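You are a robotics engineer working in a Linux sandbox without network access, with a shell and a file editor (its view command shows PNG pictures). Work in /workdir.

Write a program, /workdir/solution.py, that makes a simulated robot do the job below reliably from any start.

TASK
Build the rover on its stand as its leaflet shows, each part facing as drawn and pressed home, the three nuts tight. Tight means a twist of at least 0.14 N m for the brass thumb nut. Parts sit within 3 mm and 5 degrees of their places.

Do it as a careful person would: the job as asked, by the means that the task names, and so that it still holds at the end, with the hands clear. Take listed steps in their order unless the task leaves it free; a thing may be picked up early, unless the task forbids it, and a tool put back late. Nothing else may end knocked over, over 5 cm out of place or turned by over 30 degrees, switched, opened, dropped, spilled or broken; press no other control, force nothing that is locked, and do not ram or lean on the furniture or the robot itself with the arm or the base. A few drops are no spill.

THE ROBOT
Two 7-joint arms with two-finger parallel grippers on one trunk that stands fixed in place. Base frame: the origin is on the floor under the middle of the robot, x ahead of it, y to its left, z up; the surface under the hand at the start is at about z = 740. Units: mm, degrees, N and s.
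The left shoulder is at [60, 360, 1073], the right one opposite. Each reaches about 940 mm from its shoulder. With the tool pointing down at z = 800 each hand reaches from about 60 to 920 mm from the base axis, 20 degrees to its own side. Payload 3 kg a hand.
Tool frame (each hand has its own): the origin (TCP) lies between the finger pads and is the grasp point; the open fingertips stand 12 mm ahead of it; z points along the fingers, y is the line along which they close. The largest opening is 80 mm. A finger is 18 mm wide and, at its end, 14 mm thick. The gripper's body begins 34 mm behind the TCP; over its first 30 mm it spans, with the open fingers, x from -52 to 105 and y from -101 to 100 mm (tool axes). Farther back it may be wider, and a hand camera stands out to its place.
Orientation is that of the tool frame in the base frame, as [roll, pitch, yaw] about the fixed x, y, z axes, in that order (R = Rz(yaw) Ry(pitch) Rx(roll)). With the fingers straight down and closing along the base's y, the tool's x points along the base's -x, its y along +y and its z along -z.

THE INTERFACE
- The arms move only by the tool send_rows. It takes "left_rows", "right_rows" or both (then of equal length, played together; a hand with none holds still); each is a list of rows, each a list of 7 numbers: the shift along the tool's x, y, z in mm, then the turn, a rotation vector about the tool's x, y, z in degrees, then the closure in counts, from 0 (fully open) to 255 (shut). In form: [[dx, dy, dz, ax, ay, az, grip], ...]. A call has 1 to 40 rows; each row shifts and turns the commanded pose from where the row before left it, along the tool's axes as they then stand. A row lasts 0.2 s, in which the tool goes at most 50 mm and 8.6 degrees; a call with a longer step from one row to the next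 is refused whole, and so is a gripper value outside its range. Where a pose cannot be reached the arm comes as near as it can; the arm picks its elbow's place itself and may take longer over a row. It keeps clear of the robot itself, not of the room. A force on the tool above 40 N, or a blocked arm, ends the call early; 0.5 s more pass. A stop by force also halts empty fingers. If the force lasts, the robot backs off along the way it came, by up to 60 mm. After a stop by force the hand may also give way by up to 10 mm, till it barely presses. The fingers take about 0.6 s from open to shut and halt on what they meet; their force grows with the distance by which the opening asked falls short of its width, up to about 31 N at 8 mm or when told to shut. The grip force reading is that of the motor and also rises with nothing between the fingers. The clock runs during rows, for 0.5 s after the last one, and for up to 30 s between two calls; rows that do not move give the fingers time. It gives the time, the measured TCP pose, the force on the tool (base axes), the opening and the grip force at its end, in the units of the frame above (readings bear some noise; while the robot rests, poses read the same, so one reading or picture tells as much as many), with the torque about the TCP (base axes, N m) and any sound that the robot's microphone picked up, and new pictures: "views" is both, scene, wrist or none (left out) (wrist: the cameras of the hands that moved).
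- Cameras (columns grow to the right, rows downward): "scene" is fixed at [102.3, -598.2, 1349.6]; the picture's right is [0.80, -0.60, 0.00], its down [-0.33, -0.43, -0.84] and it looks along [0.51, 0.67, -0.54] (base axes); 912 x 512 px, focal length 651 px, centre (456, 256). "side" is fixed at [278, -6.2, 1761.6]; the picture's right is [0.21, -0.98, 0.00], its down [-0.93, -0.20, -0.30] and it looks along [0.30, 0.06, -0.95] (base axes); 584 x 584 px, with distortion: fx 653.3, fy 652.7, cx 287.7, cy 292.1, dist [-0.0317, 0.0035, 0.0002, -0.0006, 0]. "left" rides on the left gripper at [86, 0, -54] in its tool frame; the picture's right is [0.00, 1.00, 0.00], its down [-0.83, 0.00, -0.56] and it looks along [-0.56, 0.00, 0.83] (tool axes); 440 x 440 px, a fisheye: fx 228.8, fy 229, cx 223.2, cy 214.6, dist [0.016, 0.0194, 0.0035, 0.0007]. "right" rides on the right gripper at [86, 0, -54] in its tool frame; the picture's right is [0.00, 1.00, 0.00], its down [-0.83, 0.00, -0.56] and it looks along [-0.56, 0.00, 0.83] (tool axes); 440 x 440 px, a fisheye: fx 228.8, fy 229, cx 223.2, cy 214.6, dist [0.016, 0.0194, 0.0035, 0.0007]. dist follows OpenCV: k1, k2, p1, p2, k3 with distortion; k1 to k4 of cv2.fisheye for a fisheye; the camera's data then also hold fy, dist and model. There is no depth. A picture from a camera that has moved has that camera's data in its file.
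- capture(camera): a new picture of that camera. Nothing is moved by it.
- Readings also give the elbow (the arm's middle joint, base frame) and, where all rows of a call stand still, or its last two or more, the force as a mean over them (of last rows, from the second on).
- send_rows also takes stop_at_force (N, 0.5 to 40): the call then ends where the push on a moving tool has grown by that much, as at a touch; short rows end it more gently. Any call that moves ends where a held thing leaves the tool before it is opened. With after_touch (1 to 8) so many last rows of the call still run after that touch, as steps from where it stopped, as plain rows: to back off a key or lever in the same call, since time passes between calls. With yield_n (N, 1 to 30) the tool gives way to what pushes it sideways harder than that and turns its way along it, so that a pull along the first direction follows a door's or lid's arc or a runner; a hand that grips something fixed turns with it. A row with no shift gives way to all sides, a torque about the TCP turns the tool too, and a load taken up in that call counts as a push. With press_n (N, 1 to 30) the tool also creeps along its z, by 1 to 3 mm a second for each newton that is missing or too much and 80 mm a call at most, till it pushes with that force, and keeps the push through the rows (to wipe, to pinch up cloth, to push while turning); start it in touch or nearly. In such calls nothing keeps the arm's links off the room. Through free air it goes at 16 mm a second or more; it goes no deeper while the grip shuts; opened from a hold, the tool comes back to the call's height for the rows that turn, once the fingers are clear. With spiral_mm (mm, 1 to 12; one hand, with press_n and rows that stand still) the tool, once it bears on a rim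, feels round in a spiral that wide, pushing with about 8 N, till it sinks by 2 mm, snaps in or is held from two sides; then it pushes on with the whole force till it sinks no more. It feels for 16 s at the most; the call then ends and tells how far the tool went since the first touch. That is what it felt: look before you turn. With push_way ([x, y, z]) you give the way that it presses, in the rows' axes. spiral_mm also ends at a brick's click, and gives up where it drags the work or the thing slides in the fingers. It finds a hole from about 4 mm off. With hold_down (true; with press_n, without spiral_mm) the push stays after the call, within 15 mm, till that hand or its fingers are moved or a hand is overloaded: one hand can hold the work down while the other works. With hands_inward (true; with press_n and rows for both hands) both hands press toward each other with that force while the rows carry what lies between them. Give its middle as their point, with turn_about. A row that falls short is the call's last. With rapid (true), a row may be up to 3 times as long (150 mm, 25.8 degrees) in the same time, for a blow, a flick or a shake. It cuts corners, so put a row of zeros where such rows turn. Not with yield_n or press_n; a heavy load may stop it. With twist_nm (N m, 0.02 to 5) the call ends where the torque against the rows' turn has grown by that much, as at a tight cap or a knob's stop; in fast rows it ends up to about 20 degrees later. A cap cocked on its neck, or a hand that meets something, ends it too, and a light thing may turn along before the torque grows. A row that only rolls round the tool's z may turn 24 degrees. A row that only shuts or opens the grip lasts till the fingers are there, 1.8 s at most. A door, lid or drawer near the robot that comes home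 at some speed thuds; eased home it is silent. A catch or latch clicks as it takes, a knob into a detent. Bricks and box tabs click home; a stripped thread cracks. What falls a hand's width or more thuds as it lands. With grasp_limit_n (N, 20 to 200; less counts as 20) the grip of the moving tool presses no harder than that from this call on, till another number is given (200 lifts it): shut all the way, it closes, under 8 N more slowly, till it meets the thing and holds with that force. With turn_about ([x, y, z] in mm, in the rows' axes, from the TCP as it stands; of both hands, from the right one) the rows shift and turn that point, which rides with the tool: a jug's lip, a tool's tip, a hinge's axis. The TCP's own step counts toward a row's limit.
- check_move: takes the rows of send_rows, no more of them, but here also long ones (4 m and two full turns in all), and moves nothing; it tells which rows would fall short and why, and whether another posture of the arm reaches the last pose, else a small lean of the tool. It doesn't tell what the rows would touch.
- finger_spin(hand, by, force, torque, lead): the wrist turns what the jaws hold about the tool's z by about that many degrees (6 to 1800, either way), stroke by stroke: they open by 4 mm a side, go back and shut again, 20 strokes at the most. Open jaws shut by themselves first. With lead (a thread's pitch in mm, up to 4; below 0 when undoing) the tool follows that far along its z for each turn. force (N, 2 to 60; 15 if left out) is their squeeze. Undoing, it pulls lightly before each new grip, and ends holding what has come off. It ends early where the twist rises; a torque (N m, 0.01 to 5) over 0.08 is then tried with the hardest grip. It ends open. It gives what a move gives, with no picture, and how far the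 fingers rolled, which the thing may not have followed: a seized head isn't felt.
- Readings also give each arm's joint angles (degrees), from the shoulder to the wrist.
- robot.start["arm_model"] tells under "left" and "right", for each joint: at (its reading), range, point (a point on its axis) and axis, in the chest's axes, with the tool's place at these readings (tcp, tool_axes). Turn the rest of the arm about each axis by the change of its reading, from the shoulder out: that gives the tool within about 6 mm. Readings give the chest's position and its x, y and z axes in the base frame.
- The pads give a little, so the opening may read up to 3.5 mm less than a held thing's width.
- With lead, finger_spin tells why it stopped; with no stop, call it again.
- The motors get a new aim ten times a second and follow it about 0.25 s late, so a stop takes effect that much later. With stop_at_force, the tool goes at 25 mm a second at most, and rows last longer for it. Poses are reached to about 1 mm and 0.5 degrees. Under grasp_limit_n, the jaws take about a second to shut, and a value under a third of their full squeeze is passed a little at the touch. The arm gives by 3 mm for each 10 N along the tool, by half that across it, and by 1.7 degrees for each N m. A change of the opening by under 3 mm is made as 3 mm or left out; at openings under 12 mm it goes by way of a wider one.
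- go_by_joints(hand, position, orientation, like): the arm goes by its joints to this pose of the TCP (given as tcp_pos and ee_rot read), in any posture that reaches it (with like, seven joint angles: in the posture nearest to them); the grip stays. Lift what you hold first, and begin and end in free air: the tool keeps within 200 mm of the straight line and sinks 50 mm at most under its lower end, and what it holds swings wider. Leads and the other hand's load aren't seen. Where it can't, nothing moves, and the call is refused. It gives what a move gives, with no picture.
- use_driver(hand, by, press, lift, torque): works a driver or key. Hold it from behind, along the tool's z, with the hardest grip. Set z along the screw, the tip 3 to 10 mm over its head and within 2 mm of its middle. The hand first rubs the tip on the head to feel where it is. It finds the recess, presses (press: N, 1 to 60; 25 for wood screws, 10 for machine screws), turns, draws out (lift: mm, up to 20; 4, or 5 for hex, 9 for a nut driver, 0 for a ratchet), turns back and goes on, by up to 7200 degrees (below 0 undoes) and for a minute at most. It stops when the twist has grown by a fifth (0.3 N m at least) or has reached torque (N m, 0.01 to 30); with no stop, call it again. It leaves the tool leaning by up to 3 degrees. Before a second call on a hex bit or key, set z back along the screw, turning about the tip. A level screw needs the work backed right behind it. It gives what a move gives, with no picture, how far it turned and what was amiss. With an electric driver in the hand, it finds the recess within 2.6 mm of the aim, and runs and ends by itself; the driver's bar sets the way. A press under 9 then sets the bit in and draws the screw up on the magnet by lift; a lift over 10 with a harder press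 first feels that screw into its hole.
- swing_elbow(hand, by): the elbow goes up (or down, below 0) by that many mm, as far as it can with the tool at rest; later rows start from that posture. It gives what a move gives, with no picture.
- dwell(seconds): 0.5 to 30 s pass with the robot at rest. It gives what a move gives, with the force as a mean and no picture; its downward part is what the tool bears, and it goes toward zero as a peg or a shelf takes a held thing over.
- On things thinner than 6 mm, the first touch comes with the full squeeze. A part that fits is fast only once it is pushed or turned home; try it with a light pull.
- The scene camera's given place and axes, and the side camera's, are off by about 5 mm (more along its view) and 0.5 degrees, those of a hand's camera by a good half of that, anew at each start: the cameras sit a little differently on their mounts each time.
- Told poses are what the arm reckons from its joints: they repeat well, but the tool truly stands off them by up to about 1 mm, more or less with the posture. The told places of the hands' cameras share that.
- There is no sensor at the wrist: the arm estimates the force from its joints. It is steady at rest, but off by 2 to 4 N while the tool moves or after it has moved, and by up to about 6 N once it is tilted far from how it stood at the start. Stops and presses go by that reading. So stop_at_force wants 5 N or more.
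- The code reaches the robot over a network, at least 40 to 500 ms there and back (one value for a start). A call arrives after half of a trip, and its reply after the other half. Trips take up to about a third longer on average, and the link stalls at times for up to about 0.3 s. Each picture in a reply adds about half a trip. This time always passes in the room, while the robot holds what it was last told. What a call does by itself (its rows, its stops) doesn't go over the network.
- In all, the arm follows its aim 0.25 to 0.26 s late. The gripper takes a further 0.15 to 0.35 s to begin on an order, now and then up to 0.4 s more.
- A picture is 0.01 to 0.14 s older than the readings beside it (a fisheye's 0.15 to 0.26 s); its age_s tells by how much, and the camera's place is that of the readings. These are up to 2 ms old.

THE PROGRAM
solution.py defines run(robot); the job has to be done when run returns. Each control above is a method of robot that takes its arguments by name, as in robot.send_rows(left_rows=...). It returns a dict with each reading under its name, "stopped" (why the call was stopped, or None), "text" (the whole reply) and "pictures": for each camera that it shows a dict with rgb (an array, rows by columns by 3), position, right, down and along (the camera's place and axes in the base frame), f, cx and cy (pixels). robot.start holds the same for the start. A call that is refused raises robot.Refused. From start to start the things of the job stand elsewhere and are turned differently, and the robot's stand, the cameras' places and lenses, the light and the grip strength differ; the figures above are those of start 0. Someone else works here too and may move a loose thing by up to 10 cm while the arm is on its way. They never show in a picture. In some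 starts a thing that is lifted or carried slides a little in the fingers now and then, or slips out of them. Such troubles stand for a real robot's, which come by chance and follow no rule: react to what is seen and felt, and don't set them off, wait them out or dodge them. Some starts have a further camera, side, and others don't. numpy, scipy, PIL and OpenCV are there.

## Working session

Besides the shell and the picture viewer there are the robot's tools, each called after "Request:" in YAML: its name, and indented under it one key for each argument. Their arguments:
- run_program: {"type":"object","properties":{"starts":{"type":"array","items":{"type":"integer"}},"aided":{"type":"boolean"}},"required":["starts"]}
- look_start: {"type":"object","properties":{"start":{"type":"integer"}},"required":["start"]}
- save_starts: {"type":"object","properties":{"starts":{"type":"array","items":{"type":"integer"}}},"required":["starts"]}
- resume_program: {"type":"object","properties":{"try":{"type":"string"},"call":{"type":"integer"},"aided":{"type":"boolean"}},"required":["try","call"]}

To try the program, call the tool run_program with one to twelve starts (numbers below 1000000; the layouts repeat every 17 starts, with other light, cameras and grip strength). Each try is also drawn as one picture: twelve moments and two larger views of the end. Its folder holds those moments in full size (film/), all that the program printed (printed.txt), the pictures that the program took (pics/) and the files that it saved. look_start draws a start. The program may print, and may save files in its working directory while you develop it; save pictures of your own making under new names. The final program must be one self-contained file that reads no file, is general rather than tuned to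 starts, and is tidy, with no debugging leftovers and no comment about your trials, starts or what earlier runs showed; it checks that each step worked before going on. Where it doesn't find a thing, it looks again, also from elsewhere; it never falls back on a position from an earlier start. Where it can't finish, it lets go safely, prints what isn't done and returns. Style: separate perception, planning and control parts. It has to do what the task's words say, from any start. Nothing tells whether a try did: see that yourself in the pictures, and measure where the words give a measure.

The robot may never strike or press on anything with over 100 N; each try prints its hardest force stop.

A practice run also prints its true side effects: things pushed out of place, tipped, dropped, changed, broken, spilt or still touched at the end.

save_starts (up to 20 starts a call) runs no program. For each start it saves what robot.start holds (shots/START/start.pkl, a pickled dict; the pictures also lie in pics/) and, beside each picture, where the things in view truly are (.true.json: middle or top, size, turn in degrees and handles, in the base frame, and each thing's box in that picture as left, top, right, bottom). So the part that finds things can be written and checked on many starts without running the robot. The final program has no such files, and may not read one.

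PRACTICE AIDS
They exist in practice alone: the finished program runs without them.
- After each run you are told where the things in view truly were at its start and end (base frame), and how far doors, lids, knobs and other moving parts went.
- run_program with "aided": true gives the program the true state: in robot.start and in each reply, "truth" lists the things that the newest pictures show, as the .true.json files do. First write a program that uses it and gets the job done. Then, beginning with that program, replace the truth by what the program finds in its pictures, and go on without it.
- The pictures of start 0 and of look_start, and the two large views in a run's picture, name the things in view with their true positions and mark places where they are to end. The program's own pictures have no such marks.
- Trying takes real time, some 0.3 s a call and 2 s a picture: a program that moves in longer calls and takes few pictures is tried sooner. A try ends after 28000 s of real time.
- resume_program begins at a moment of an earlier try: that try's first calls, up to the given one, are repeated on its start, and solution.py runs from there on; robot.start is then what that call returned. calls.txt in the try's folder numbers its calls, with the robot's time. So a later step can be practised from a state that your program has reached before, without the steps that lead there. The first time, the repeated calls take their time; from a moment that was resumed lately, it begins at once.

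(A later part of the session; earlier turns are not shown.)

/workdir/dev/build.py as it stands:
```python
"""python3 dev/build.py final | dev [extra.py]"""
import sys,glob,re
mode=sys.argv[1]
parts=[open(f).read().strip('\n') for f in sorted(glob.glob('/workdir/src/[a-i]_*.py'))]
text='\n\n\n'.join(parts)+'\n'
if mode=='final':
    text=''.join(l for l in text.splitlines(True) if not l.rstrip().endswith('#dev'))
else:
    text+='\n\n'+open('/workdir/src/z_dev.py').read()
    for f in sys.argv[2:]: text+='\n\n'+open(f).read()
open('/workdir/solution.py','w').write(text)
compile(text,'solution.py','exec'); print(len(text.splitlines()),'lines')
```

```bash
cd /workdir && cat src/c_render.py src/d_fit.py
```

```text
# ----------------------------------------------------------------------------
# Perception: pictures, drawing of shapes, fitting of drawn shapes to pictures
# ----------------------------------------------------------------------------


FAR = 1e4
SHARPNESS = 0.8


class Lens:
    """The fisheye of a hand camera, with two by two rays for each pixel."""

    def __init__(self, data):
        self.focal = np.array([data["f"], data.get("fy", data["f"])], float)
        self.centre = np.array([data["cx"], data["cy"]], float)
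        self.dist = np.asarray(data["dist"], float)
        self.rows, self.cols = data["rgb"].shape[:2]
        row, col = np.mgrid[:2 * self.rows, :2 * self.cols]
        fine = (np.dstack([col, row]) + np.random.default_rng(0).random(col.shape + (2,))) / 2 - 0.5
        row, col = np.mgrid[:self.rows, :self.cols]
        self.rays = {1: self.ray(np.dstack([col, row])).astype(np.float32), 2: self.ray(fine).astype(np.float32)}

    def pixel(self, points):
        radial = np.hypot(points[..., 0], points[..., 1]) + 1e-9
        angle = np.arctan2(radial, points[..., 2])
        return points[..., :2] * (self._bend(angle) / radial)[..., None] * self.focal + self.centre

    def ray(self, pixels):
        flat = (np.asarray(pixels, float) - self.centre) / self.focal
        bent = np.hypot(flat[..., 0], flat[..., 1]) + 1e-9
        angles = np.linspace(0, 1.6, 3200)
        angle = np.interp(bent, self._bend(angles), angles)
        return np.concatenate([flat * (np.sin(angle) / bent)[..., None], np.cos(angle)[..., None]], -1)

    def _bend(self, angle):
        square, k = angle * angle, self.dist
        return angle * (1 + square * (k[0] + square * (k[1] + square * (k[2] + square * k[3]))))


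class Drawing:
    """Solids cast into a window (left, top, right, bottom) of a picture.

    scene lists (shape, pose in the camera's frame).  For each ray, face holds the number of the face that it meets
    (0 for none) and depth how far away that is."""

    CORNERS = np.array([c for c in itertools.product((-1, 0, 1), repeat=3)], float)

    def __init__(self, lens, scene, window, fineness):
        self.window, self.fineness = window, fineness
        left, top, right, bottom = (fineness * edge for edge in window)
        self.rays = lens.rays[fineness][top:bottom, left:right]
        self.face = np.zeros(self.rays.shape[:2], np.int32)
        self.depth = np.full(self.rays.shape[:2], FAR, np.float32)
        self.solids = [(owner, solid, pose @ solid.pose) for owner, (shape, pose) in enumerate(scene) for solid in shape]
        for number, (_, solid, pose) in enumerate(self.solids):
            outline = (lens.pixel(carry(pose, self.CORNERS * solid.half)) + 0.5) * fineness - (left, top)
            slack = 2 + 0.04 * np.ptp(outline, axis=0).max()
            (x0, y0), (x1, y1) = np.maximum(outline.min(0) - slack, 0).astype(int), (outline.max(0) + slack).astype(int)
            area = np.s_[y0:max(y1, 0), x0:max(x1, 0)]
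            if self.depth[area].size:
                depth, side = self._cast(solid, pose, self.rays[area])
                nearer = depth < self.depth[area]
                self.depth[area][nearer] = depth[nearer]
                self.face[area][nearer] = side[nearer] + (1 + 3 * number)
        self.owner = np.array([-1] + [owner for owner, _, _ in self.solids for _ in range(3)])
        self.material = np.array([0] + [solid.material for _, solid, _ in self.solids for _ in range(3)])

    @staticmethod
    def _cast(solid, pose, rays):
        start = (-pose[:3, 3] @ pose[:3, :3] / solid.half).astype(np.float32)
        way = np.tensordot((pose[:3, :3] / solid.half).T.astype(np.float32), rays, (1, 2))
        with np.errstate(all="ignore"):
            pace = 1 / way
            middle, spread = -start[:, None, None] * pace, np.abs(pace)
            enter, leave = middle - spread, middle + spread
            if solid.round:
                square = way[0] * way[0] + way[1] * way[1]
                nearest = -(start[0] * way[0] + start[1] * way[1]) / square
                chord = np.sqrt(nearest * nearest - (start[0] ** 2 + start[1] ** 2 - 1) / square)
                wall, side, out = nearest - chord, 0, nearest + chord
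            else:
                wall, side, out = np.maximum(enter[0], enter[1]), enter[1] > enter[0], np.minimum(leave[0], leave[1])
            depth = np.maximum(wall, enter[2])
            met = (depth < np.minimum(out, leave[2])) & (depth > 0)
            return np.where(met, depth, np.float32(FAR)), np.where(enter[2] > wall, 2, side)

    def per_pixel(self, values):
        """A value for each ray, averaged over each pixel."""
        size = self.window[2] - self.window[0], self.window[3] - self.window[1]
        return cv2.resize(values.astype(np.float32, copy=False), size, interpolation=cv2.INTER_AREA)

    def per_face(self, values):
        """A value for each pixel, summed over each face."""
        spread = cv2.resize(values, self.face.shape[::-1], interpolation=cv2.INTER_NEAREST)
        return np.bincount(self.face.ravel(), spread.ravel(), len(self.owner)) / self.fineness ** 2

    def foremost(self, reach):
        """For each pixel, the face and the point nearest to the camera within reach: an edge moves with these."""
        fine, size = self.fineness, 2 * reach * self.fineness + 1
        order = np.round(np.minimum(self.depth, 2000) * 4).astype(np.float64) * 4096 + self.face
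        order = cv2.erode(order, np.ones((size, size), np.uint8))[::fine, ::fine]
        return (order % 4096).astype(int), self.rays[::fine, ::fine] * (order // 4096 / 4)[..., None]

    def lighting(self, up):
        """How bright each face should be: the light comes from above."""
        light = [1.0]
        for _, solid, pose in self.solids:
            rise = -np.sign(pose[:3, 3] @ pose[:3, :3]) * (up @ pose[:3, :3])
            if solid.round:
                rise[0] = 0.8 * math.sqrt(max(0.0, 1 - rise[2] ** 2))
            light.extend(0.62 + 0.38 * np.maximum(rise, -0.3))
        return np.array(light)


def blur(image, sigma):
    return cv2.GaussianBlur(image, (0, 0), sigma, borderType=cv2.BORDER_REPLICATE)


def window_around(lens, scene, margin):
    corners = np.vstack([carry(pose @ solid.pose, Drawing.CORNERS * solid.half) for shape, pose in scene for solid in shape])
    pixels = lens.pixel(corners)
    left, top = np.maximum(pixels.min(0) - margin, 0).astype(int)
    right, bottom = np.minimum(pixels.max(0) + margin, (lens.cols, lens.rows)).astype(int)
    return (left, top, right, bottom) if right - left > 8 and bottom - top > 8 else None


class Comparison:
    """A drawing, coloured to match its window of a picture, and what is left over."""

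    def __init__(self, view, drawing, softness, free_colours=True):
        left, top, right, bottom = drawing.window
        seen, usable = view.image[top:bottom, left:right], view.usable[top:bottom, left:right]
        sigma = math.hypot(SHARPNESS, softness)
        seen = blur(seen, softness) if softness else seen
        empty = blur(drawing.per_pixel(drawing.face == 0), sigma)
        vague = blur(drawing.per_pixel((drawing.material == VAGUE)[drawing.face]), sigma)
        backdrop = self._backdrop(seen, empty, usable, 2.0 + 3 * softness)
        tint, light = view.tints, drawing.lighting(view.up)
        shade = np.ones(len(light))
        self.weight = usable * np.clip(1 - 6 * vague, 0, 1)
        trust = self.weight * (1 - empty)
        for round_ in range(4 if free_colours else 1):
            if round_:
                tint, shade = self._recolour(drawing, seen - drawn, trust, sigma, tint, shade, light)
            colours = (tint[drawing.material] * (shade * light)[:, None]).astype(np.float32)
            colours[0] = 0
            drawn = blur(drawing.per_pixel(colours[drawing.face]), sigma) + empty[..., None] * backdrop
        level = blur(self.weight * drawn.mean(2), 4 + 3 * softness) + 1e-3
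        gain = (blur(self.weight * seen.mean(2), 4 + 3 * softness) + 1e-3) / level
        self.tint, self.seen, self.backdrop, self.empty = tint, seen, backdrop, empty
        self.drawn = drawn * gain[..., None] if free_colours else drawn
        self.scale = 1 / (0.25 * view.bench.mean() + blur(seen.mean(2), 2.5))
        self.error = self._emphasise(seen - self.drawn)

    def _emphasise(self, difference):
        """Shadows and highlights change the brightness, so differences of hue count for more."""
        return (difference - 0.55 * difference.mean(2, keepdims=True)) * self.scale[..., None]

    @staticmethod
    def _backdrop(seen, empty, usable, sigma):
        clear = (np.clip(empty * 12 - 11, 0, 1) * usable).astype(np.float32)
        total, weight = 1e-7 * seen, 1e-7
        for share, size in ((1, sigma), (0.003, 3 * sigma)):
            total = total + share * blur(seen * clear[..., None], size)
            weight = weight + share * blur(clear, size)[..., None]
        return total / weight

    @staticmethod
    def _recolour(drawing, rest, trust, sigma, tint, shade, light):
        rest = blur(rest * trust[..., None], sigma)
        area = drawing.per_face(blur(trust, sigma))
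        sums = np.stack([drawing.per_face(np.ascontiguousarray(rest[..., c])) for c in range(3)], 1)
        base = tint[drawing.material] * light[:, None]
        change = ((sums * base).sum(1) / (base * base).sum(1) - 4 * (shade - 1)) / (area + 4)
        change = np.clip(shade + change, 0.3, 2.5) - shade
        sums -= (change * area)[:, None] * base
        shade = shade + change
        bright = shade * light
        extent = np.bincount(drawing.material, area * bright * bright, len(tint)) + 4
        tint = tint + np.stack([np.bincount(drawing.material, sums[:, c] * bright, len(tint)) / extent for c in range(3)], 1)
        return np.maximum(tint, 3), shade

    def equations(self, lens, points, moving, motion):
        """Normal equations for a motion (points x 3 x freedoms, in the camera's frame) of the pixels that move."""
        slopes = [self._emphasise(cv2.Scharr(self.drawn, cv2.CV_32F, dx, 1 - dx) / 32)[moving] for dx in (1, 0)]
        points, error = points[moving].astype(float), self.error[moving]
        here = lens.pixel(points)
        flow = np.stack([(lens.pixel(points + 0.01 * axis) - here) / 0.01 for axis in np.eye(3)], -1)
        slope = -np.stack(slopes, -1) @ flow @ motion
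        size = (error * error).sum(1)
        edges = (slopes[0] ** 2 + slopes[1] ** 2).sum(1)
        weight = self.weight[moving] / (1 + size / (0.04 ** 2 + 0.5 * edges))
        weighted = (slope * weight[:, None, None]).reshape(-1, motion.shape[-1])
        return weighted.T @ slope.reshape(weighted.shape), weighted.T @ error.ravel()


def rigid_motion(points, frame):
    """How points move for a shift (mm) and a turn (degrees) in the axes of a frame."""
    arms = points - frame[:3, 3]
    axes = frame[:3, :3].T
    return np.stack([np.broadcast_to(a, arms.shape) for a in axes] + [np.cross(np.radians(a), arms) for a in axes], -1)


class Camera:
    """A hand camera, with what has been learned about its mount and about the colour of the bench in it."""

    def __init__(self, data):
        self.lens = Lens(data)
        self.mount = np.zeros(6)
        self.bench = None

    def bench_colour(self, image):
        pixels = image[:280:3, 30:-30:3].reshape(-1, 3)
        pixels = pixels[pixels[:, 1] > 35]
        hues = np.log((pixels[:, ::2] + 1) / (pixels[:, 1:2] + 1))
        if self.bench is None:
            near = (hues[:, 0] < -0.06) & (hues[:, 0] > -0.5) & (hues[:, 1] < 0.0) & (hues[:, 1] > -0.35)
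            self.bench = np.median(pixels[near], 0) if near.any() else np.array([100.0, 125.0, 108.0])
        hue = np.log(self.bench[::2] / self.bench[1])
        for _ in range(3):
            near = np.linalg.norm(hues - hue, axis=1) < 0.07
            if near.sum() < 300:
                return self.bench
            hue = np.median(hues[near], 0)
        return np.exp([hue[0], 0, hue[1]]) * np.percentile(pixels[near, 1], 60)


class View:
    """A picture of a hand camera, with the hand that took it."""

    def __init__(self, camera, data, tool, width):
        self.camera, self.lens, self.tool, self.width = camera, camera.lens, tool.copy(), width
        self.image = data["rgb"].astype(np.float32)
        self.told = shift(*data["position"])
        self.told[:3, :3] = Rotation.from_matrix(np.array([data["right"], data["down"], data["along"]]).T).as_matrix()
        self.up = self.told[2, :3]
        self.bench = camera.bench_colour(self.image)
        self.tints = np.array(list(COLOURS.values())) * self.bench
        rays = self.lens.rays[1]
        in_tool = rays @ (tool[:3, :3].T @ self.told[:3, :3]).T.astype(np.float32)
        under_palm = (in_tool[..., 0] < 0) & (in_tool[..., 2] < -0.4 * in_tool[..., 0])
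        self.usable = ((rays[..., 2] > 0.53) & ~under_palm).astype(np.float32)

    @property
    def pose(self):
        return self.told @ nudge(self.camera.mount)

    @property
    def fingers(self):
        return finger_shape(self.width), self.tool

    def pixel(self, points):
        return self.lens.pixel(carry(inverse(self.pose), points))

    def sees(self, point):
        col, row = np.round(self.pixel(point)).astype(int)
        return 8 <= col < self.lens.cols - 8 and 8 <= row < self.lens.rows - 8 and self.usable[row, col] > 0

    def on_level(self, pixels, height):
        """Where the rays of some pixels meet a level plane."""
        pose = self.pose
        rays = self.lens.ray(pixels) @ pose[:3, :3].T
        return pose[:3, 3] + rays * ((height - pose[2, 3]) / np.minimum(rays[..., 2:], -1e-3))

    def in_camera(self, scene):
        back = inverse(self.pose)
        return [(shape, back @ pose) for shape, pose in scene]


class Body:
    """A shape whose pose is to be fitted.  spread tells how far it may be off, in the axes of frame."""

    def __init__(self, shape, pose, spread, frame=None):
        self.shape, self.pose, self.spread = shape, pose, np.maximum(spread, 1e-3)
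        self.frame = pose if frame is None else frame
        self.in_frame = inverse(self.frame) @ pose
        self.step = np.zeros(6)


def body_equations(view, comparison, points, moving, frame):
    """Normal equations for a body and for the camera.  The body's size in the picture tells little of its distance."""
    seen = points[moving]
    receding = np.broadcast_to(seen.mean(0) * 2 / math.sqrt(len(seen)), seen.shape)[..., None]
    motion = np.dstack([rigid_motion(seen, frame), -rigid_motion(seen, np.eye(4)), receding])
    square, push = (term / 0.2 ** 2 for term in comparison.equations(view.lens, points, moving, motion))
    share = square[:12, 12] / (square[12, 12] + 1)
    return square[:12, :12] - np.outer(share, square[12, :12]), push[:12] - share * push[12]


def refine(views, bodies, others=(), levels=(2, 1, 0.5, 0, 0), focus=None, mounts=False):
    """Move the bodies, and with mounts the cameras, till their drawings match the views."""
    cameras = list({id(view.camera): view.camera for view in views}.values()) if mounts else []
    spread = [body.spread for body in bodies] + [(3, 3, 3, 0.4, 0.4, 0.4)] * len(cameras)
    spread = np.concatenate(spread + [(0.25, 0.25, 0.25, 0.08, 0.08, 0.08) if len(views) > 1 else (1e-3,) * 6] * len(views))
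    state = np.concatenate([body.step for body in bodies] + [camera.mount for camera in cameras] + [np.zeros(6 * len(views))])
    blocks = state.reshape(-1, 6)
    for softness in levels:
        normal, pull = np.diag(spread ** -2.0), -state / spread ** 2
        for number, view in enumerate(views, len(bodies) + len(cameras)):
            back = inverse(view.pose @ nudge(blocks[number]))
            scene = [(shape, back @ pose) for shape, pose in [(body.shape, body.pose) for body in bodies] + [view.fingers, *others]]
            window = window_around(view.lens, view.in_camera(focus) if focus else scene[:len(bodies)], 8 + 3 * int(softness))
            if window is None:
                continue
            drawing = Drawing(view.lens, scene, window, 1 if softness >= 1 else 2)
            comparison = Comparison(view, drawing, softness)
            face, points = drawing.foremost(2 + int(1.5 * softness))
            for index, body in enumerate(bodies):
                moving = (drawing.owner[face] == index) & (comparison.weight > 0)
                if moving.sum() < 20:
                    continue
                frame = back @ body.frame @ shift(*body.step[:3])
                square, push = body_equations(view, comparison, points, moving, frame)
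                spreading = np.zeros((12, len(state)))
                spreading[:6, 6 * index:6 * index + 6] = spreading[6:, 6 * number:6 * number + 6] = np.eye(6)
                if mounts:
                    first = 6 * (len(bodies) + cameras.index(view.camera))
                    spreading[6:, first:first + 6] = np.eye(6)
                normal += spreading.T @ square @ spreading
                pull += spreading.T @ push
        state += np.linalg.solve(normal, pull) * 1.35
        for body, step in zip(bodies, blocks):
            body.step, body.pose = step.copy(), body.frame @ nudge(step) @ body.in_frame
        for camera, mount in zip(cameras, blocks[len(bodies):]):
            camera.mount = mount.copy()
    return bodies[0].pose


def merged(scene):
    """Several shapes at their poses as one shape."""
    return [Solid(MATERIALS[solid.material], pose @ solid.pose, solid.half, solid.round) for shape, pose in scene for solid in shape]
```

```bash
cd /workdir && cat src/e_find.py src/e_work.py
```

```text
# ----------------------------------------------------------------------------
# Perception: finding things by their colours
# ----------------------------------------------------------------------------

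HUES = ("yellow", "orange", "red", "purple", "blue", "teal", "board", "green", "white")
CLASSES = HUES + ("black",)
LIKENESS = dict(brass="yellow", plate="white", tab="white", finger="white", steel="white", hole="black")
CLASS_OF = np.array([[LIKENESS.get(material, material) == name for name in CLASSES] for material in MATERIALS], np.float32)
CLASS_OF[MATERIALS.index("steel"), -2:] = 0.65, 0.15
KEY_COLOURS = {"chassis": "blue", "battery": "green", "bumper": "orange", "sleeve": "white", "yellow motor": "yellow",
               "blue motor": "blue", "deck": "board", "nut": "yellow", "sensor": "teal", "wheel": "black",
               "cradled wheel": "black", "radio": "purple", "driver": "red"}


def ramp(values, low, high):
    return np.clip((values - low) / (high - low), 0, 1)


def chroma(colours):
    return (colours - colours.mean(-1, keepdims=True)) / (colours.sum(-1, keepdims=True) + 0.05)


def colour_classes(view):
    """For each pixel, how much it belongs to each of CLASSES.  The bench, lit or in shadow, belongs to none."""
    relative = blur(view.image, 0.5) / view.bench.astype(np.float32)
    hue, bright = chroma(relative), relative.mean(2)
    hues = chroma(np.array([COLOURS[name] for name in HUES], np.float32))
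    reach, along = (hues * hues).sum(1), hue @ hues.T
    share = np.clip(along / reach, 0, 1.3)
    miss = (hue * hue).sum(2, keepdims=True) - 2 * share * along + share * share * reach
    miss += 0.0006 * (share < 0.3)
    nearness = np.exp((miss.min(2, keepdims=True) - miss) / 0.0006)
    classes = nearness / nearness.sum(2, keepdims=True) * ramp(share, 0.25, 0.7)
    bare = (classes.sum(2) < 0.1) * (bright > 0.3) * view.usable
    small = [cv2.resize(layer, None, fx=0.25, fy=0.25, interpolation=cv2.INTER_AREA) for layer in (bare * bright, bare)]
    total, weight = (blur(layer, 2.5) + 0.02 * blur(layer, 10) + 1e-5 for layer in small)
    bright = bright / cv2.resize(total / weight, bright.shape[::-1])
    classes[..., :-1] *= ramp(bright, 0.1, 0.25)[..., None]
    uncoloured = 1 - classes[..., :-1].sum(2)
    black = uncoloured * ramp(bright, 0.62, 0.38)
    classes[..., -1] = np.maximum(classes[..., -1] * ramp(bright, 0.38, 0.62), uncoloured * ramp(bright, 1.2, 1.5))
    return np.dstack([classes, black])


class Sight:
    """What a view shows clear of the hand, in colour classes."""

    def __init__(self, view):
        self.view, lens = view, view.lens
        self.classes = (255 * colour_classes(view)).astype(np.uint8)
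        fingers = Drawing(lens, view.in_camera([view.fingers]), (0, 0, lens.cols, lens.rows), 1).face > 0
        self.clear = (view.usable > 0) & (cv2.dilate(fingers.astype(np.uint8), np.ones((11, 11), np.uint8)) == 0)
        self.clear[[0, -1]] = self.clear[:, [0, -1]] = False

    def sample(self, layer, points):
        """A layer of the picture at a grid of points in space, and where it counts."""
        pixels = self.view.pixel(points).astype(np.float32)
        return [cv2.remap(image.astype(np.float32), pixels, None, cv2.INTER_LINEAR) for image in (layer, self.clear)]

    def worth(self, shape, pose):
        """How good a look this is at a thing."""
        middles = carry(pose, [solid.pose[:3, 3] + sign * solid.pose[:3, :3] @ solid.half for solid in shape for sign in (-1, 1)])
        cols, rows = np.clip(self.view.pixel(middles), 0, (self.view.lens.cols - 1, self.view.lens.rows - 1)).astype(int).T
        way = self.view.pose[:3, 3] - pose[:3, 3]
        return max(0.0, 2 * self.clear[rows, cols].mean() - 1) ** 2 * max(way[2], 0) / length(way) ** 2

    def match(self, shape, pose, slack=0.0, others=()):
        """How well a thing's colours match, from 0 to 1, at its best place within slack of a pose; and that place."""
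        view = self.view
        scene = view.in_camera([(shape, pose)])
        play = round(slack * view.lens.focal[0] / length(scene[0][1][:3, 3]))
        window = window_around(view.lens, scene, 4)
        if window is None:
            return 0.0, pose
        left, top, right, bottom = window
        drawing = Drawing(view.lens, scene + view.in_camera(others), window, 1)
        own = drawing.owner[drawing.face] == 0
        clear = self.clear[top:bottom, left:right] & (own | (drawing.face == 0))
        drawn = blur(CLASS_OF[drawing.material[drawing.face]] * own[..., None], 0.7) * clear[..., None]
        around = cv2.dilate(own.astype(np.float32), np.ones((7, 7), np.uint8)) * clear
        rows = np.clip(np.arange(top - play, bottom + play), 0, view.lens.rows - 1)
        cols = np.clip(np.arange(left - play, right + play), 0, view.lens.cols - 1)
        seen = self.classes[np.ix_(rows, cols)] * np.float32(1 / 255)
        extent = (drawn * drawn).sum((0, 1))
        score = np.zeros((2 * play + 1,) * 2)
        for c in np.flatnonzero(extent > 2):
            common = cv2.matchTemplate(seen[..., c].copy(), drawn[..., c].copy(), cv2.TM_CCORR)
            present = cv2.matchTemplate(seen[..., c] ** 2, around, cv2.TM_CCORR)
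            score += 2 * common / (present + extent[c]) * extent[c] ** 0.7 / (extent[extent > 2] ** 0.7).sum()
        row, col = np.unravel_index(score.argmax(), score.shape)
        pixel = view.pixel(pose[:3, 3])
        return float(score.max()), placed(pose, view.on_level(pixel + (col - play, row - play), pose[2, 3]))


def grid(middle, reach, height, step):
    """Points on a level square; the first index counts along x."""
    along = np.arange(-reach, reach + step, step, dtype=float)
    x, y = np.meshgrid(middle[0] + along, middle[1] + along, indexing="ij")
    return np.dstack([x, y, np.full(x.shape, float(height))])


def colour_spots(sights, name, points, size):
    """The places, strongest first, where the sights agree on a patch of a colour."""
    total, weight = 0.0, 0.05
    for sight in sights:
        values, clear = sight.sample(sight.classes[..., CLASSES.index(name)], points)
        total, weight = total + values * clear / 255, weight + clear
    sigma = size / (points[1, 0, 0] - points[0, 0, 0])
    strength = blur(total / weight, sigma) - blur(total / weight, 2 * sigma)
    peaks = (strength == cv2.dilate(strength, np.ones((2 * int(2 * sigma) + 1,) * 2, np.uint8))) & (strength > 0.02)
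    return points[peaks][np.argsort(-strength[peaks])]


class Find:
    def __init__(self, kind, pose, score):
        self.kind, self.pose, self.score, self.relayed = kind, pose, score, False


def best_sights(sights, shape, pose, count):
    ranked = sorted(((sight.worth(shape, pose), n) for n, sight in enumerate(sights)), reverse=True)
    return [sights[n] for worth, n in ranked[:count] if worth > 0.35 * ranked[0][0] > 0]


def search(sights, kind, rests, middle, reach, count, allowed=lambda point: True):
    """Where things of a kind may lie, in one of some resting poses, within reach of a point; the best first."""
    shape, key = SHAPES[kind], CLASSES.index(KEY_COLOURS[kind])
    keyed = [carry(solid.pose, Drawing.CORNERS * solid.half) for solid in shape if CLASS_OF[solid.material, key] == 1]
    anchor = np.average(np.mean(keyed, 1), 0, np.ptp(keyed, axis=1).prod(1))
    _, width, span = np.sort(np.ptp(np.vstack(keyed), axis=0))
    size = 0.3 * math.sqrt(width * span)
    points = grid(middle, reach, np.mean([carry(rest, anchor)[2] for rest in rests]), max(2.5, size / 4))
    spots = [spot for spot in colour_spots(sights, CLASSES[key], points, size) if allowed(spot)]
    guesses = []
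    for spot in spots[:count * (12 if ROUND.get(kind) == 2 else 2) + 3]:
        trials = []
        for rest in rests:
            round_ = kind in ROUND and abs(rest[2, ROUND[kind]]) > 0.99
            poses = [shift(*spot[:2]) @ turn(z=yaw) @ shift(*-carry(rest, anchor)[:2]) @ rest
                     for yaw in range(0, 1 if round_ else 360, 15)]
            looks = best_sights(sights, shape, poses[0], 3)
            matches = [[sight.match(shape, pose, 0.5 * (span - width + size) + 6) for sight in looks] for pose in poses]
            matches = [sorted(match, key=first)[len(match) // 3:] for match in matches if match]
            trials += [(np.mean([score for score, _ in match]), match[-1][1]) for match in matches]
        rivals = []
        for score, pose in sorted(trials, key=first, reverse=True):
            distinct = all(apart(pose, other)[1] > 40 for _, other in rivals)
            if distinct and score > max([0.4] + [other - 0.12 for other, _ in rivals]) and allowed(pose[:3, 3]):
                rivals.append((score, pose))
        guesses += [rivals[:4]] if rivals else []
    finds = []
    for rivals in sorted(guesses, key=lambda rivals: -rivals[0][0]):
        if len(finds) < count + 2 and all(apart(rivals[0][1], find.pose)[0] > 0.5 * width + 5 for find in finds):
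            finds.append(max((settled(sights, kind, pose) for _, pose in rivals), key=lambda find: find.score))
    return sorted((find for find in finds if allowed(find.pose[:3, 3])), key=lambda find: -find.score)


def settled(sights, kind, pose, others=()):
    """A thing that rests on something level, fitted to the best sights of it."""
    shape = SHAPES[kind]
    sights = best_sights(sights, shape, pose, 4)
    if not sights:
        return Find(kind, pose, 0.0)
    body = Body(shape, pose, (8, 8, 0, 0, 0, 15), shift(*pose[:3, 3]))
    refine([sight.view for sight in sights[:3]], [body], others, (2, 1, 1, 0.5, 0))
    scores = sorted(sight.match(shape, body.pose, 1.0)[0] for sight in sights)
    return Find(kind, body.pose, np.mean(scores[len(scores) // 3:]))


class Bench:
    """What the sights show of the bench around the stand: how high its leaflets are, and its clutter may be."""

    REACH, STEP, LEAFLET_SLOPE = 520, 2, 2.3

    def __init__(self, sights, middle):
        self.middle = np.round(middle[:2])
        points = grid(self.middle, self.REACH, BENCH_TOP, self.STEP)
        low, high = (self._share(sights, points + height * UP, lambda classes: classes.sum(2) > 60)[1] for height in (7, 30))
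        self.clutter = (low * np.where(high, 75, 25)).astype(np.float32)
        white, hull = self._share(sights, points, lambda classes: classes[..., CLASSES.index("white")] > 100)
        behind = points[..., 0] > middle[0] + 110
        paper = cv2.morphologyEx((behind & hull & (white > 0.6)).astype(np.uint8), cv2.MORPH_OPEN, np.ones((3, 25), np.uint8))
        paper = cv2.dilate(paper, np.ones((1, 9), np.uint8))
        foot = np.where(paper.any(0), paper.argmax(0), len(paper))
        foot = minimum_filter1d(maximum_filter1d(minimum_filter1d(foot, 41), 41), 3)
        run = (np.arange(len(paper))[:, None] - foot + 3) * self.STEP
        self.leaflets = np.clip(self.LEAFLET_SLOPE * run, 0, 320).astype(np.float32)

    @staticmethod
    def _share(sights, points, test):
        """The share of the sights in which each point passes a test, and whether it does in nearly all of them."""
        total, weight = 0.0, 0.0
        for sight in sights:
            values, clear = sight.sample(test(sight.classes), points)
            total, weight = total + values * clear, weight + clear
        return total / (weight + 1e-3), total >= 0.85 * weight - 0.2

    def cell(self, point):
        return tuple(np.clip(np.round((point[:2] - self.middle + self.REACH) / self.STEP), 0, len(self.clutter) - 1).astype(int))

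    def is_open(self, point):
        return self.leaflets[self.cell(point + (8, 0, 0))] == 0

    def account_for(self, kind, pose):
        """A thing that is known is no clutter."""
        outline = cv2.convexHull(np.array([self.cell(point)[::-1] for point in carry(pose, cloud(kind, 12))], np.int32))
        cv2.fillConvexPoly(self.clutter, outline, 0)
        cv2.polylines(self.clutter, [outline], True, 0, 32 // self.STEP)
# ----------------------------------------------------------------------------
# Perception: what is known of the workplace, and how pictures bring it up to date
# ----------------------------------------------------------------------------


def resting_pose(kind):
    return shift(z=BENCH_TOP + CRADLE_HEIGHT * (kind == "wheel"))


def covers(kind, pose, point, margin):
    """Whether a point lies over a thing."""
    level = spun(pose, pose[:3, 3], -heading(pose[:3, 0]))
    outline = carry(level, cloud(kind, 12))[:, :2]
    point = carry(level @ inverse(pose), point)[:2]
    return bool((outline.min(0) - margin < point).all() and (point < outline.max(0) + margin).all())


def hub_outward(sights, pose):
    """A wheel's pose, turned round if its hub is seen on the other face."""
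    vote = 0.0
    for sight in sights:
        eye = carry(inverse(pose), sight.view.pose[:3, 3])
        face = carry(pose @ shift(y=9.5 * np.sign(eye[1])) @ turn(x=90), grid((0, 0), 9, 0, 1.5))
        orange, clear = sight.sample(sight.classes[..., CLASSES.index("orange")], face)
        vote += np.sign(eye[1]) * (eye[1] / length(eye) ** 2) ** 2 * clear.min() * (min(orange.mean() / 255, 0.2) - 0.08)
    return pose @ turn(z=180) if vote > 0 else pose


def find_chassis(sight, middle):
    finds = search([sight], "chassis", [shift(z=BENCH_TOP + CHASSIS_HEIGHT)], middle, 400, 1)
    log('chassis', [(round(f.score, 2), f.pose[:3, 3]) for f in finds])  #dev
    return finds[0].pose if finds and finds[0].score > 0.6 else None


class Workplace:
    """The rover as far as it is built, and the things around it."""

    BIG_TO_SMALL = "deck", "bumper", "yellow motor", "blue motor", "wheel", "battery", "sensor", "radio", "driver", "nut", "sleeve"
    LIKELY, SURE = 0.55, 0.66

    def __init__(self, sights, close_views, guess):
        """Fitting the chassis and its stand to views from several sides also tells how the cameras are mounted."""
        guess = settled(sights, "chassis", guess).pose
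        bodies = [Body(SHAPES[kind], guess, (5, 5, 0.05, 0.02, 0.02, 3)) for kind in ("chassis", "stand")]
        refine(close_views, bodies, levels=(4, 3, 2, 2, 1, 1, 0.5, 0.5, 0, 0, 0), mounts=True)
        self.chassis, self.stand = (body.pose for body in bodies)
        self.bench = Bench(sights, self.stand[:3, 3])
        self.bench.account_for("stand", self.stand)
        self.fitted, self.loose, self.cradles, self.impostors = [], [], [], []

    def seat(self, step):
        return self.chassis @ step.seat

    def scene(self, without=None, fitted=None):
        """Kinds and poses of all known things."""
        parts = [(step.kind, self.seat(step)) for step in (self.fitted if fitted is None else fitted)]
        return [("stand", self.stand), ("chassis", self.chassis)] + parts + self._unbuilt(without)

    def _unbuilt(self, without):
        return [("cradle", pose) for pose in self.cradles] + [(find.kind, find.pose) for find in self.loose if find is not without]

    def _shapes_near(self, pose, scene):
        return [(SHAPES[kind], other) for kind, other in scene if length(other[:3, 3] - pose[:3, 3]) < 170]

    def _rover(self):
        shape = merged([(SHAPES["chassis"], np.eye(4))] + [(SHAPES[step.kind], step.seat) for step in self.fitted])
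        return Body(shape, self.chassis, (0.8, 0.8, 0.4, 0.05, 0.05, 0.6))

    def _note_rover(self, body):
        self.chassis = shift(*body.pose[:2, 3], self.chassis[2, 3]) @ turn(z=heading(body.pose[:3, 0]))

    def missing(self, kind):
        needed = sum(step.kind == kind and step not in self.fitted for step in STEPS)
        return needed - sum(find.kind == kind for find in self.loose)

    def take_stock(self, sights, middle, reach, width=350, kinds=BIG_TO_SMALL):
        """Search some sights for the parts whose places aren't known, up to width on either side of the stand."""
        def allowed(point):
            x, y, _ = carry(inverse(self.stand), point)
            return (x > -260 and abs(y) < width and self.bench.is_open(point)
                    and not any(covers(name, pose, point, 5) for name, pose in known)
                    and all(name != kind or length((point - pose[:3, 3])[:2]) > 20 for name, pose in self.impostors))

        for kind in kinds:
            count = self.missing(kind)
            known = [("chassis", self.chassis)] + [(find.kind, find.pose) for find in self.loose]
            shape = "cradled wheel" if kind == "wheel" else kind
            finds = search(sights, shape, [resting_pose(kind)], middle, reach, count, allowed) if count > 0 else []
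            log('stock', kind, [(round(float(f.score), 2), f.pose[:2, 3].round().tolist(), round(heading(f.pose[:3, 0]))) for f in finds]) if count > 0 else 0  #dev
            for find in finds:
                if find.score > max(self.LIKELY, finds[:count][-1].score - 0.05):
                    self._add(kind, find, sights)

    def _add(self, kind, find, sights):
        pose = hub_outward(sights, find.pose) if kind == "wheel" else find.pose
        self.loose.append(Find(kind, pose, find.score))
        self.bench.account_for(find.kind, pose)
        if kind == "wheel":
            self.cradles = [other for other in self.cradles if apart(pose, other)[0] > 30] + [pose]

    def confirm(self, find, view, spread=6):
        """Fit a loose part to a close view.  Tells how well it matches there."""
        shape, sight = SHAPES[find.kind], Sight(view)
        others = self._shapes_near(find.pose, self.scene(find))
        guess = sight.match(shape, find.pose, spread, others)[1] if spread > 2 else find.pose
        body = Body(shape, guess, (spread, spread, 0, 0, 0, 2 * spread), shift(*guess[:3, 3]))
        refine([view], [body], others, (2, 1, 1, 0.5, 0, 0))
        score = sight.match(shape, body.pose, 1.0, others)[0]
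        log('confirm', find.kind, score, six(inverse(find.pose) @ body.pose)[[0, 1, 5]]); keep('confirm', view, [(shape, body.pose)] + others)  #dev
        if score > self.SURE:
            find.pose = hub_outward([sight], body.pose) if find.kind == "wheel" else body.pose
        return score > self.SURE

    def in_hand(self, view, kind, guess, play):
        """A held part's pose in the tool's frame, and how well it matches.  It may have slid along the pads by play.

        Where the rover is near, its place is taken from the same view."""
        shape, frame = SHAPES[kind], view.tool @ shift(z=7)
        part = Body(shape, view.tool @ guess, (play / 2, 0.3, play, 0.4, 4 * play, 0.8), frame)
        near = length(frame[:2, 3] - self.chassis[:2, 3]) < 125 and frame[2, 3] > self.chassis[2, 3]
        others = self._shapes_near(frame, [("stand", self.stand)] + self._unbuilt(None) if near else self.scene())
        bodies = [part] + [self._rover()] * int(near)
        refine([view], bodies, others, (3, 2, 1, 1, 0.5, 0, 0))
        if near:
            log('  rover', bodies[1].step)  #dev
            self._note_rover(bodies[1])
        score = Sight(view).match(shape, part.pose, 0.5)[0]
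        log('in hand', kind, score, part.step); keep('hand', view, [(b.shape, b.pose) for b in bodies] + others)  #dev
        return inverse(view.tool) @ part.pose, score

    def off_seat(self, views, step):
        """How far a part is seen from its seat, as six numbers, and how well it matches there."""
        shape, rover = SHAPES[step.kind], self._rover()
        middle = self.seat(step) @ shift(*cloud(step.kind, 12).mean(0))
        part = Body(shape, self.seat(step), (0.7, 0.7, 3, 1, 1, 0) if step.kind == "nut" else (1.5, 1.5, 1.5, 3, 3, 3), middle)
        others = self._shapes_near(middle, [("stand", self.stand)] + self._unbuilt(None))
        refine(views, [part, rover], others, (3, 2, 1, 1, 0.5, 0, 0))
        self._note_rover(rover)
        score = max(Sight(view).match(shape, part.pose, 0.5, [(rover.shape, rover.pose)])[0] for view in views)
        error = six(inverse(rover.pose @ step.seat) @ part.pose)
        log('seat', step.name, score, error, 'rover', rover.step); keep('seat', views[-1], [(shape, part.pose), (rover.shape, rover.pose)] + others)  #dev
        return error, score
```

```bash
cd /workdir && cat src/f_plan.py
```

```text
# ----------------------------------------------------------------------------
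# Planning: what an arm can reach, where there is room, how to hold a part
# ----------------------------------------------------------------------------


def tool_pose(position, yaw, tilt=0.0):
    """Fingers down, the camera on the side that yaw names; a tilt above 0 points the fingers toward that side."""
    return shift(*position) @ turn(z=yaw) @ turn(x=180) @ turn(y=tilt)


def yaw_and_lean(pose):
    """A tool's orientation as a yaw with the fingers down, followed by a lean about a level axis."""
    lean = unit(np.cross(-UP, pose[:3, 2])) * angle_between(-UP, pose[:3, 2])
    return heading((turn(*-lean) @ pose)[:3, 0]), lean


class Linkage:
    """The posture of an arm with its elbow up."""

    UPPER, FORE, CRANK, WRIST, FLANGE = 326.6, 392.8, 12.1, 88.0, 207.0

    def __init__(self, start, side):
        chest = np.array(start["chest axes"]).T
        self.sense = 1 if side == "right" else -1
        self.shoulder = np.array(start["chest position"]) + chest @ start["arm_model"][side]["point"][0]

    def posture(self, poses):
        """The wrist's distance from the shoulder, its bend, its twist about the forearm, and the last joint's angle."""
        axis = poses[..., :3, 2]
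        flange = poses[..., :3, 3] - self.FLANGE * axis - self.shoulder
        forearm = unit(across(flange, UP)) - 0.3 * UP
        for _ in range(3):
            outward = unit(across(forearm, axis))
            span = flange - self.WRIST * outward
            stretch, along = np.sqrt(dot(span, span)), unit(span)
            cosine = (self.FORE ** 2 + stretch ** 2 - self.UPPER ** 2) / (2 * self.FORE * stretch)
            dip, below = np.arccos(np.minimum(cosine, 1)) + math.radians(self.CRANK), unit(across(-UP, along))
            forearm = along * np.cos(dip) + below * np.sin(dip)
        twist = angle_between(across(axis, forearm), below * np.cos(dip) - along * np.sin(dip))
        roll = self.sense * np.degrees(np.arctan2(dot(poses[..., :3, 1], outward), -dot(poses[..., :3, 0], outward)))
        return stretch[..., 0], angle_between(forearm, axis), twist, wrap(roll[..., 0] + 50) - 50

    def strain(self, poses):
        """Near 0 for an easy pose, more toward the limits, infinite beyond them."""
        stretch, bend, twist, roll = self.posture(poses)
        within = (330 < stretch) & (stretch < 708) & (bend > 12) & (twist < 70) & (-198 < roll) & (roll < 95)
        over = (stretch - 686) / 14, (28 - bend) / 12, (twist - 40) / 25, (abs(roll + 50) - 120) / 25
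        return np.where(within, sum(np.maximum(value, 0) ** 2 for value in over) + abs(roll + 20) / 600, math.inf)

    def sweep(self, start, goal, roll):
        """Poses from start to goal that turn the wrist, which stands at roll, the way round that it can go."""
        (yaw, lean), (goal_yaw, goal_lean) = yaw_and_lean(start), yaw_and_lean(goal)
        swing = wrap(heading(goal[:3, 3] - self.shoulder) - heading(start[:3, 3] - self.shoulder))
        expected = swing - self.sense * (self.posture(goal)[3] - roll)
        change = expected + wrap(goal_yaw - yaw - expected)
        count = math.ceil(max(apart(start, goal)[0] / 44, math.hypot(change, length(goal_lean - lean)) / 8.0, 1))
        poses = []
        for share in np.linspace(0, 1, count + 1)[1:]:
            pose = turn(*(lean + share * (goal_lean - lean))) @ tool_pose((0, 0, 0), yaw + share * change)
            poses.append(placed(pose, start[:3, 3] + share * (goal[:3, 3] - start[:3, 3])))
        return poses

    def vantages(self, point, yaw, tilt, ahead):
        """Poses that have a point some way ahead of the fingers, leaning no more than the reach asks, the best first."""
        outward = unit(across(point - self.shoulder, UP))
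        upright = tool_pose((0, 0, 0), heading(outward) + yaw, tilt) @ shift(-20, 0, -ahead)
        leans = np.arange(-12, 43, 6)
        poses = np.array([shift(*point) @ turn(*np.cross(outward, UP) * lean) @ upright for lean in leans])
        costs = self.strain(poses) + abs(leans) / 20
        return [poses[n] for n in np.argsort(costs) if costs[n] < math.inf]


HAND_POINTS = np.vstack([surface(HAND[:-1], 7), surface(HAND[-1:], 18)])


def finger_points(width):
    return surface(finger_shape(width), 3)


class Relief:
    """The height of everything on the bench, as it is and widened by some margins."""

    MARGINS = 0, 1.5, 4, 10

    def __init__(self, bench, scene):
        self.bench, self.size = bench, len(bench.leaflets) * bench.STEP
        heights = BENCH_TOP + cv2.resize(bench.leaflets, (self.size, self.size), interpolation=cv2.INTER_NEAREST)
        for kind, pose in scene:
            points = carry(pose, cloud(kind, 0.7))
            np.maximum.at(heights, self.cells(points), points[:, 2].astype(np.float32))
        discs = [cv2.getStructuringElement(cv2.MORPH_ELLIPSE, (2 * int(margin) + 1,) * 2) for margin in self.MARGINS]
        self.layers = [cv2.dilate(heights, disc) for disc in discs]
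        self.clutter = BENCH_TOP + cv2.resize(bench.clutter, (self.size, self.size), interpolation=cv2.INTER_NEAREST)

    def cells(self, points):
        return tuple(np.clip(points[:, :2] - self.bench.middle + self.bench.REACH + 0.5, 0, self.size - 1).astype(int).T)

    def room(self, points, above):
        """The widest margin that some points keep, beside things and up to above over them; -1 where they touch."""
        cells = self.cells(points)
        for margin, layer in zip(self.MARGINS[::-1], self.layers[::-1]):
            if (points[:, 2] - layer[cells]).min() > min(margin + 0.3, above):
                return margin
        return -1

    def in_clutter(self, points):
        return bool((points[:, 2] < self.clutter[self.cells(points)]).any())

    def hand_cost(self, tool):
        points = carry(tool, HAND_POINTS)
        return {10: 0, 4: 1.0, 1.5: 4.0}.get(self.room(points, 10), math.inf) + self.in_clutter(points)

    def finger_cost(self, tool, width):
        points = carry(tool, finger_points(round(2 * width) / 2))
        return {10: 0, 4: 0.1, 1.5: 0.8, 0: 2.5}.get(self.room(points, 1.2), math.inf) + self.in_clutter(points)

    def has_room_for(self, kind, pose):
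        points = carry(pose, cloud(kind, 4))
        return self.room(points + 11 * UP, 10) == 10 and not self.in_clutter(points + UP)

    def free_spots(self):
        """Bare places in front of the stand, the roomiest first."""
        taken = np.maximum(self.layers[0], self.clutter) > BENCH_TOP + 0.5
        space = cv2.distanceTransform((~taken).astype(np.uint8), cv2.DIST_L2, 3)
        spots = grid(self.bench.middle, 240, BENCH_TOP, 10).reshape(-1, 3)
        handy = np.r_[self.bench.middle - (170, 0), BENCH_TOP]
        merit = np.minimum(space[self.cells(spots)], 70) - 0.06 * np.linalg.norm(spots - handy, axis=1)
        chosen = []
        for spot in spots[np.argsort(-merit)][:500]:
            if all(length(spot - other) > 55 for other in chosen):
                chosen.append(spot)
        return chosen[:8]


class Grasp:
    """A pose of the tool in a part's frame.  A skew one meets the part aslant: it is good for carrying only."""

    def __init__(self, pose, width, cost, tilt, skew):
        self.pose, self.width, self.cost, self.tilt, self.skew = pose, width, cost, tilt, skew


@functools.lru_cache(maxsize=None)
def grasps(kind, skews=(0,)):
    """The ways to hold a part without touching it elsewhere, the plainest first."""
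    found = []
    flips, skews = ((0,), (0,)) if ROUND.get(kind) == 2 else ((0, 180), skews)
    tilts = 0, 6, -6, 12, -12, 18, -18, 24, -24, 30, 38, 46
    for rank, (middle, yaw, width, bites) in enumerate(PINCHES[kind]):
        for flip, skew, tilt, (depth, bite) in itertools.product(flips, skews, tilts, enumerate(bites)):
            pose = tool_pose(middle, yaw + flip + skew, tilt) @ shift(z=bite - 12)
            x, y, z = carry(inverse(pose), cloud(kind, 1.5)).T
            met = y[(abs(x) < 10) & (abs(y) < width / 2 + 22) & (z < 12.8)]
            fits = np.ptp(met) < width + 14 if skew else abs(met).max() < width / 2 + 0.8
            if fits and not ((abs(x) < 30) & (z < -31)).any():
                cost = 0.8 * rank + 0.5 * depth + 0.6 * (tilt / 20) ** 2 + abs(tilt) / 100 + bool(skew) + abs(skew) / 15
                pose, span = (pose @ shift(y=(met.min() + met.max()) / 2), np.ptp(met)) if skew else (pose, width)
                found.append(Grasp(pose, span, cost, tilt, skew))
    return sorted(found, key=price)


def lookalikes(kind, pose):
    """The poses in which a part looks the same."""
    if kind not in ROUND:
        return pose[None]
    step = 15 if abs(pose[2, ROUND[kind]]) > 0.7 else 6
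    return np.array([pose @ turn(*np.eye(3)[ROUND[kind]] * angle) for angle in range(0, 360, step)])


class Hold:
    """One end of a transfer: the part's pose, the tool's pose and how far the fingers open there."""

    def __init__(self, cost, part=None, tool=None, opening=None):
        self.cost, self.part, self.tool, self.opening = cost, part, tool, opening


class Transfer:
    def __init__(self, cost, side=None, grasp=None, pick=None, place=None):
        self.cost, self.side, self.grasp, self.pick, self.place = cost, side, grasp, pick, place


class Stroke:
    """A way to turn a nut: the tool's pose about the nut's axis goes clockwise from the angle start by arc."""

    def __init__(self, cost, side=None, grasp=None, start=None, arc=None):
        self.cost, self.side, self.grasp, self.start, self.arc = cost, side, grasp, start, arc


def price(option):
    return option.cost


class Planner:
    """Plans among the things of a relief.  Gaps and offsets come with what speaks against them."""

    LOOK_HEIGHT = 60
    PICK_GAPS = (16, 0), (10, 0.4), (6, 1.2)
    RELEASE_GAPS = (10, 0), (6, 0.1), (2.5, 0.3)
    OFFSETS = (0, 0), (9, 1.5), (-9, 1.5), (17, 2.2), (-17, 2.2), (24, 3), (-24, 3)
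    SKEWS = 0, 15, -15, 30, -30, 45, -45

    def __init__(self, linkages, relief, shunned=()):
        self.linkages, self.relief, self.shunned = linkages, relief, shunned

    def hold(self, side, grasp, parts, gaps, ways=(), offsets=OFFSETS[:1], limit=math.inf):
        """The best of some poses of a part for a grasp.  ways gives the further poses that the tool has to take.

        With an offset the hand stands to one side, and the closing fingers draw the part to their middle."""
        options = []
        for offset, dislike in offsets:
            tools = np.array([way @ parts @ grasp.pose @ shift(y=offset) for way in (np.eye(4), *ways)])
            slant, down = abs(tools[0, :, 2, 1]), -tools[0, :, 2, 2]
            strain = self.linkages[side].strain(np.concatenate([tools, shift(z=self.LOOK_HEIGHT) @ tools[-1:]])).max(0)
            costs = np.where((down > 0.55) & (slant < (0.1 if offset else 0.6)), dislike + strain + 4 * slant ** 2, math.inf)
            options += [(costs[n], parts[n], tools[:, n], grasp.width + 2 * abs(offset)) for n in np.flatnonzero(costs < limit)]
        best = Hold(math.inf)
        for cost, part, tools, span in sorted(options, key=first):
            if cost >= limit:
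                break
            cost += max(self.relief.hand_cost(tool) for tool in tools)
            cost += sum(3 for pose in self.shunned if max(apart(pose, tools[0])) < 14)
            for gap, dislike in gaps:
                if cost + dislike < limit and span + gap < 80:
                    total = cost + dislike + max(self.relief.finger_cost(tool, span + gap) for tool in tools)
                    if total < limit:
                        best, limit = Hold(total, part, tools[0], span + gap), total
        return best

    def pick(self, side, kind, grasp, starts, limit):
        offsets = self.OFFSETS[:1 if kind == "wheel" else None]
        return self.hold(side, grasp, starts, self.PICK_GAPS, (), offsets, limit)

    def transfer(self, kind, start, goal, ways=(), limit=math.inf):
        """The best way to take a part straight from its start to its goal."""
        best = Transfer(math.inf)
        starts, goals = lookalikes(kind, start), lookalikes(kind, goal)
        for grasp, side in itertools.product(grasps(kind), self.linkages):
            if grasp.cost < limit:
                place = self.hold(side, grasp, goals, self.RELEASE_GAPS, ways, limit=limit - grasp.cost)
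                if place.cost < math.inf:
                    pick = self.pick(side, kind, grasp, starts, limit - grasp.cost - place.cost)
                    if pick.cost < math.inf:
                        best = Transfer(grasp.cost + place.cost + pick.cost, side, grasp, pick, place)
                        limit = best.cost - 0.2
        return best

    def stops(self, kind):
        """Poses in which a part can be set down on the bench, spot by spot."""
        yaws = (0,) if ROUND.get(kind) == 2 else range(0, 360, 45)
        for spot in self.relief.free_spots():
            poses = [shift(*spot) @ turn(z=yaw) for yaw in yaws]
            yield [pose for pose in poses if self.relief.has_room_for(kind, pose)]

    def picks(self, kind, start, limit=math.inf):
        """The best ways just to lift a part, as transfers without a place."""
        picks, starts = [], lookalikes(kind, start)
        for grasp, side in itertools.product(grasps(kind, self.SKEWS), self.linkages):
            if grasp.cost < limit:
                pick = self.pick(side, kind, grasp, starts, limit - grasp.cost)
                if pick.cost < math.inf:
                    picks.append(Transfer(grasp.cost + pick.cost, side, grasp, pick))
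                    limit = min(limit, picks[-1].cost + 2.5)
        return sorted(picks, key=price)[:12]

    def relay(self, kind, start, goal, ways, limit=math.inf):
        """The first of two transfers that take a part to its goal by way of a free spot.  Its cost is that of both."""
        best, picks = Transfer(math.inf), self.picks(kind, start, limit)
        for count, stops in enumerate(self.stops(kind) if picks else ()):
            for stop in stops:
                second = self.transfer(kind, stop, goal, ways, limit - picks[0].cost).cost
                for leg in picks:
                    cost = leg.cost + second
                    if cost < limit:
                        place = self.hold(leg.side, leg.grasp, lookalikes(kind, stop), self.PICK_GAPS, limit=limit - cost)
                        if place.cost < math.inf:
                            best = Transfer(cost + place.cost, leg.side, leg.grasp, leg.pick, place)
                            limit = best.cost - 0.2
            if best.cost < picks[0].cost + 2 + 1.5 * count:
                break
        return best

    def stroke(self, centre):
        """The best way to turn the nut that sits at a centre."""
        best, angles = Stroke(math.inf), np.arange(0, 360, 10)
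        spins = np.array([shift(*centre) @ turn(z=angle) for angle in angles])
        for grasp, (side, linkage) in itertools.product(grasps("nut"), self.linkages.items()):
            tools = spins @ grasp.pose
            strains = linkage.strain(tools)
            if grasp.cost + 300 / min(270, 10 * (strains < 3).sum() + 1) < best.cost:
                costs = [strain + self.relief.hand_cost(tool) + self.relief.finger_cost(tool, grasp.width + 6)
                         if strain < 3 else math.inf for strain, tool in zip(strains, tools)]
                for start in range(len(angles)):
                    worst = np.maximum.accumulate(np.take(costs, start - np.arange(28), mode="wrap"))
                    totals = grasp.cost + worst[1:] + 300 / angles[1:28]
                    if totals.min() < best.cost:
                        best = Stroke(totals.min(), side, grasp, angles[start], angles[1 + totals.argmin()])
        return best

    def route(self, side, start, goal, roll, points):
        """Legs, each a list of poses, that lead from start to goal and keep some points of the tool clear of everything."""
        best, linkage = (math.inf, None), self.linkages[side]
        level = max(start[2, 3], goal[2, 3])
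        for back, rise in [(0, None)] + list(itertools.product((0, 80, 170), (0, 20, 45, 80, 130, 190))):
            corners = [start, goal]
            if rise is not None:
                corners = [raised(pose, level + rise - pose[2, 3]) for pose in corners]
                corners[1:1] = [moved(pose, (-back, 0, 0)) for pose in corners if back]
            legs, middle = [[pose] for pose in corners + [goal]], len(corners) // 2
            legs[middle] = linkage.sweep(corners[middle - 1], corners[middle], roll)
            poses = sum(legs[:-1], [])
            faults = (linkage.strain(np.array(poses[1:])) == math.inf).sum()
            fine = (a @ nudge(six(inverse(a) @ b) * share) for a, b in zip(poses, poses[1:])
                    for share in np.linspace(0, 1, 3 + int(apart(a, b)[0] / 12))[1:])
            for pose in itertools.chain(poses[:1], fine):
                if faults >= best[0]:
                    break
                faults += 100 * (self.relief.room(carry(pose, points) - 4 * UP, 10) < 10)
            best = min(best, (faults, legs), key=first)
            if not faults:
                break
        log('route faults', best[0], 'back', back, 'rise', rise) if best[0] else 0  #dev
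        return best[1]
```

```bash
cd /workdir && python3 dev/build.py dev
```

```text
1927 lines
```

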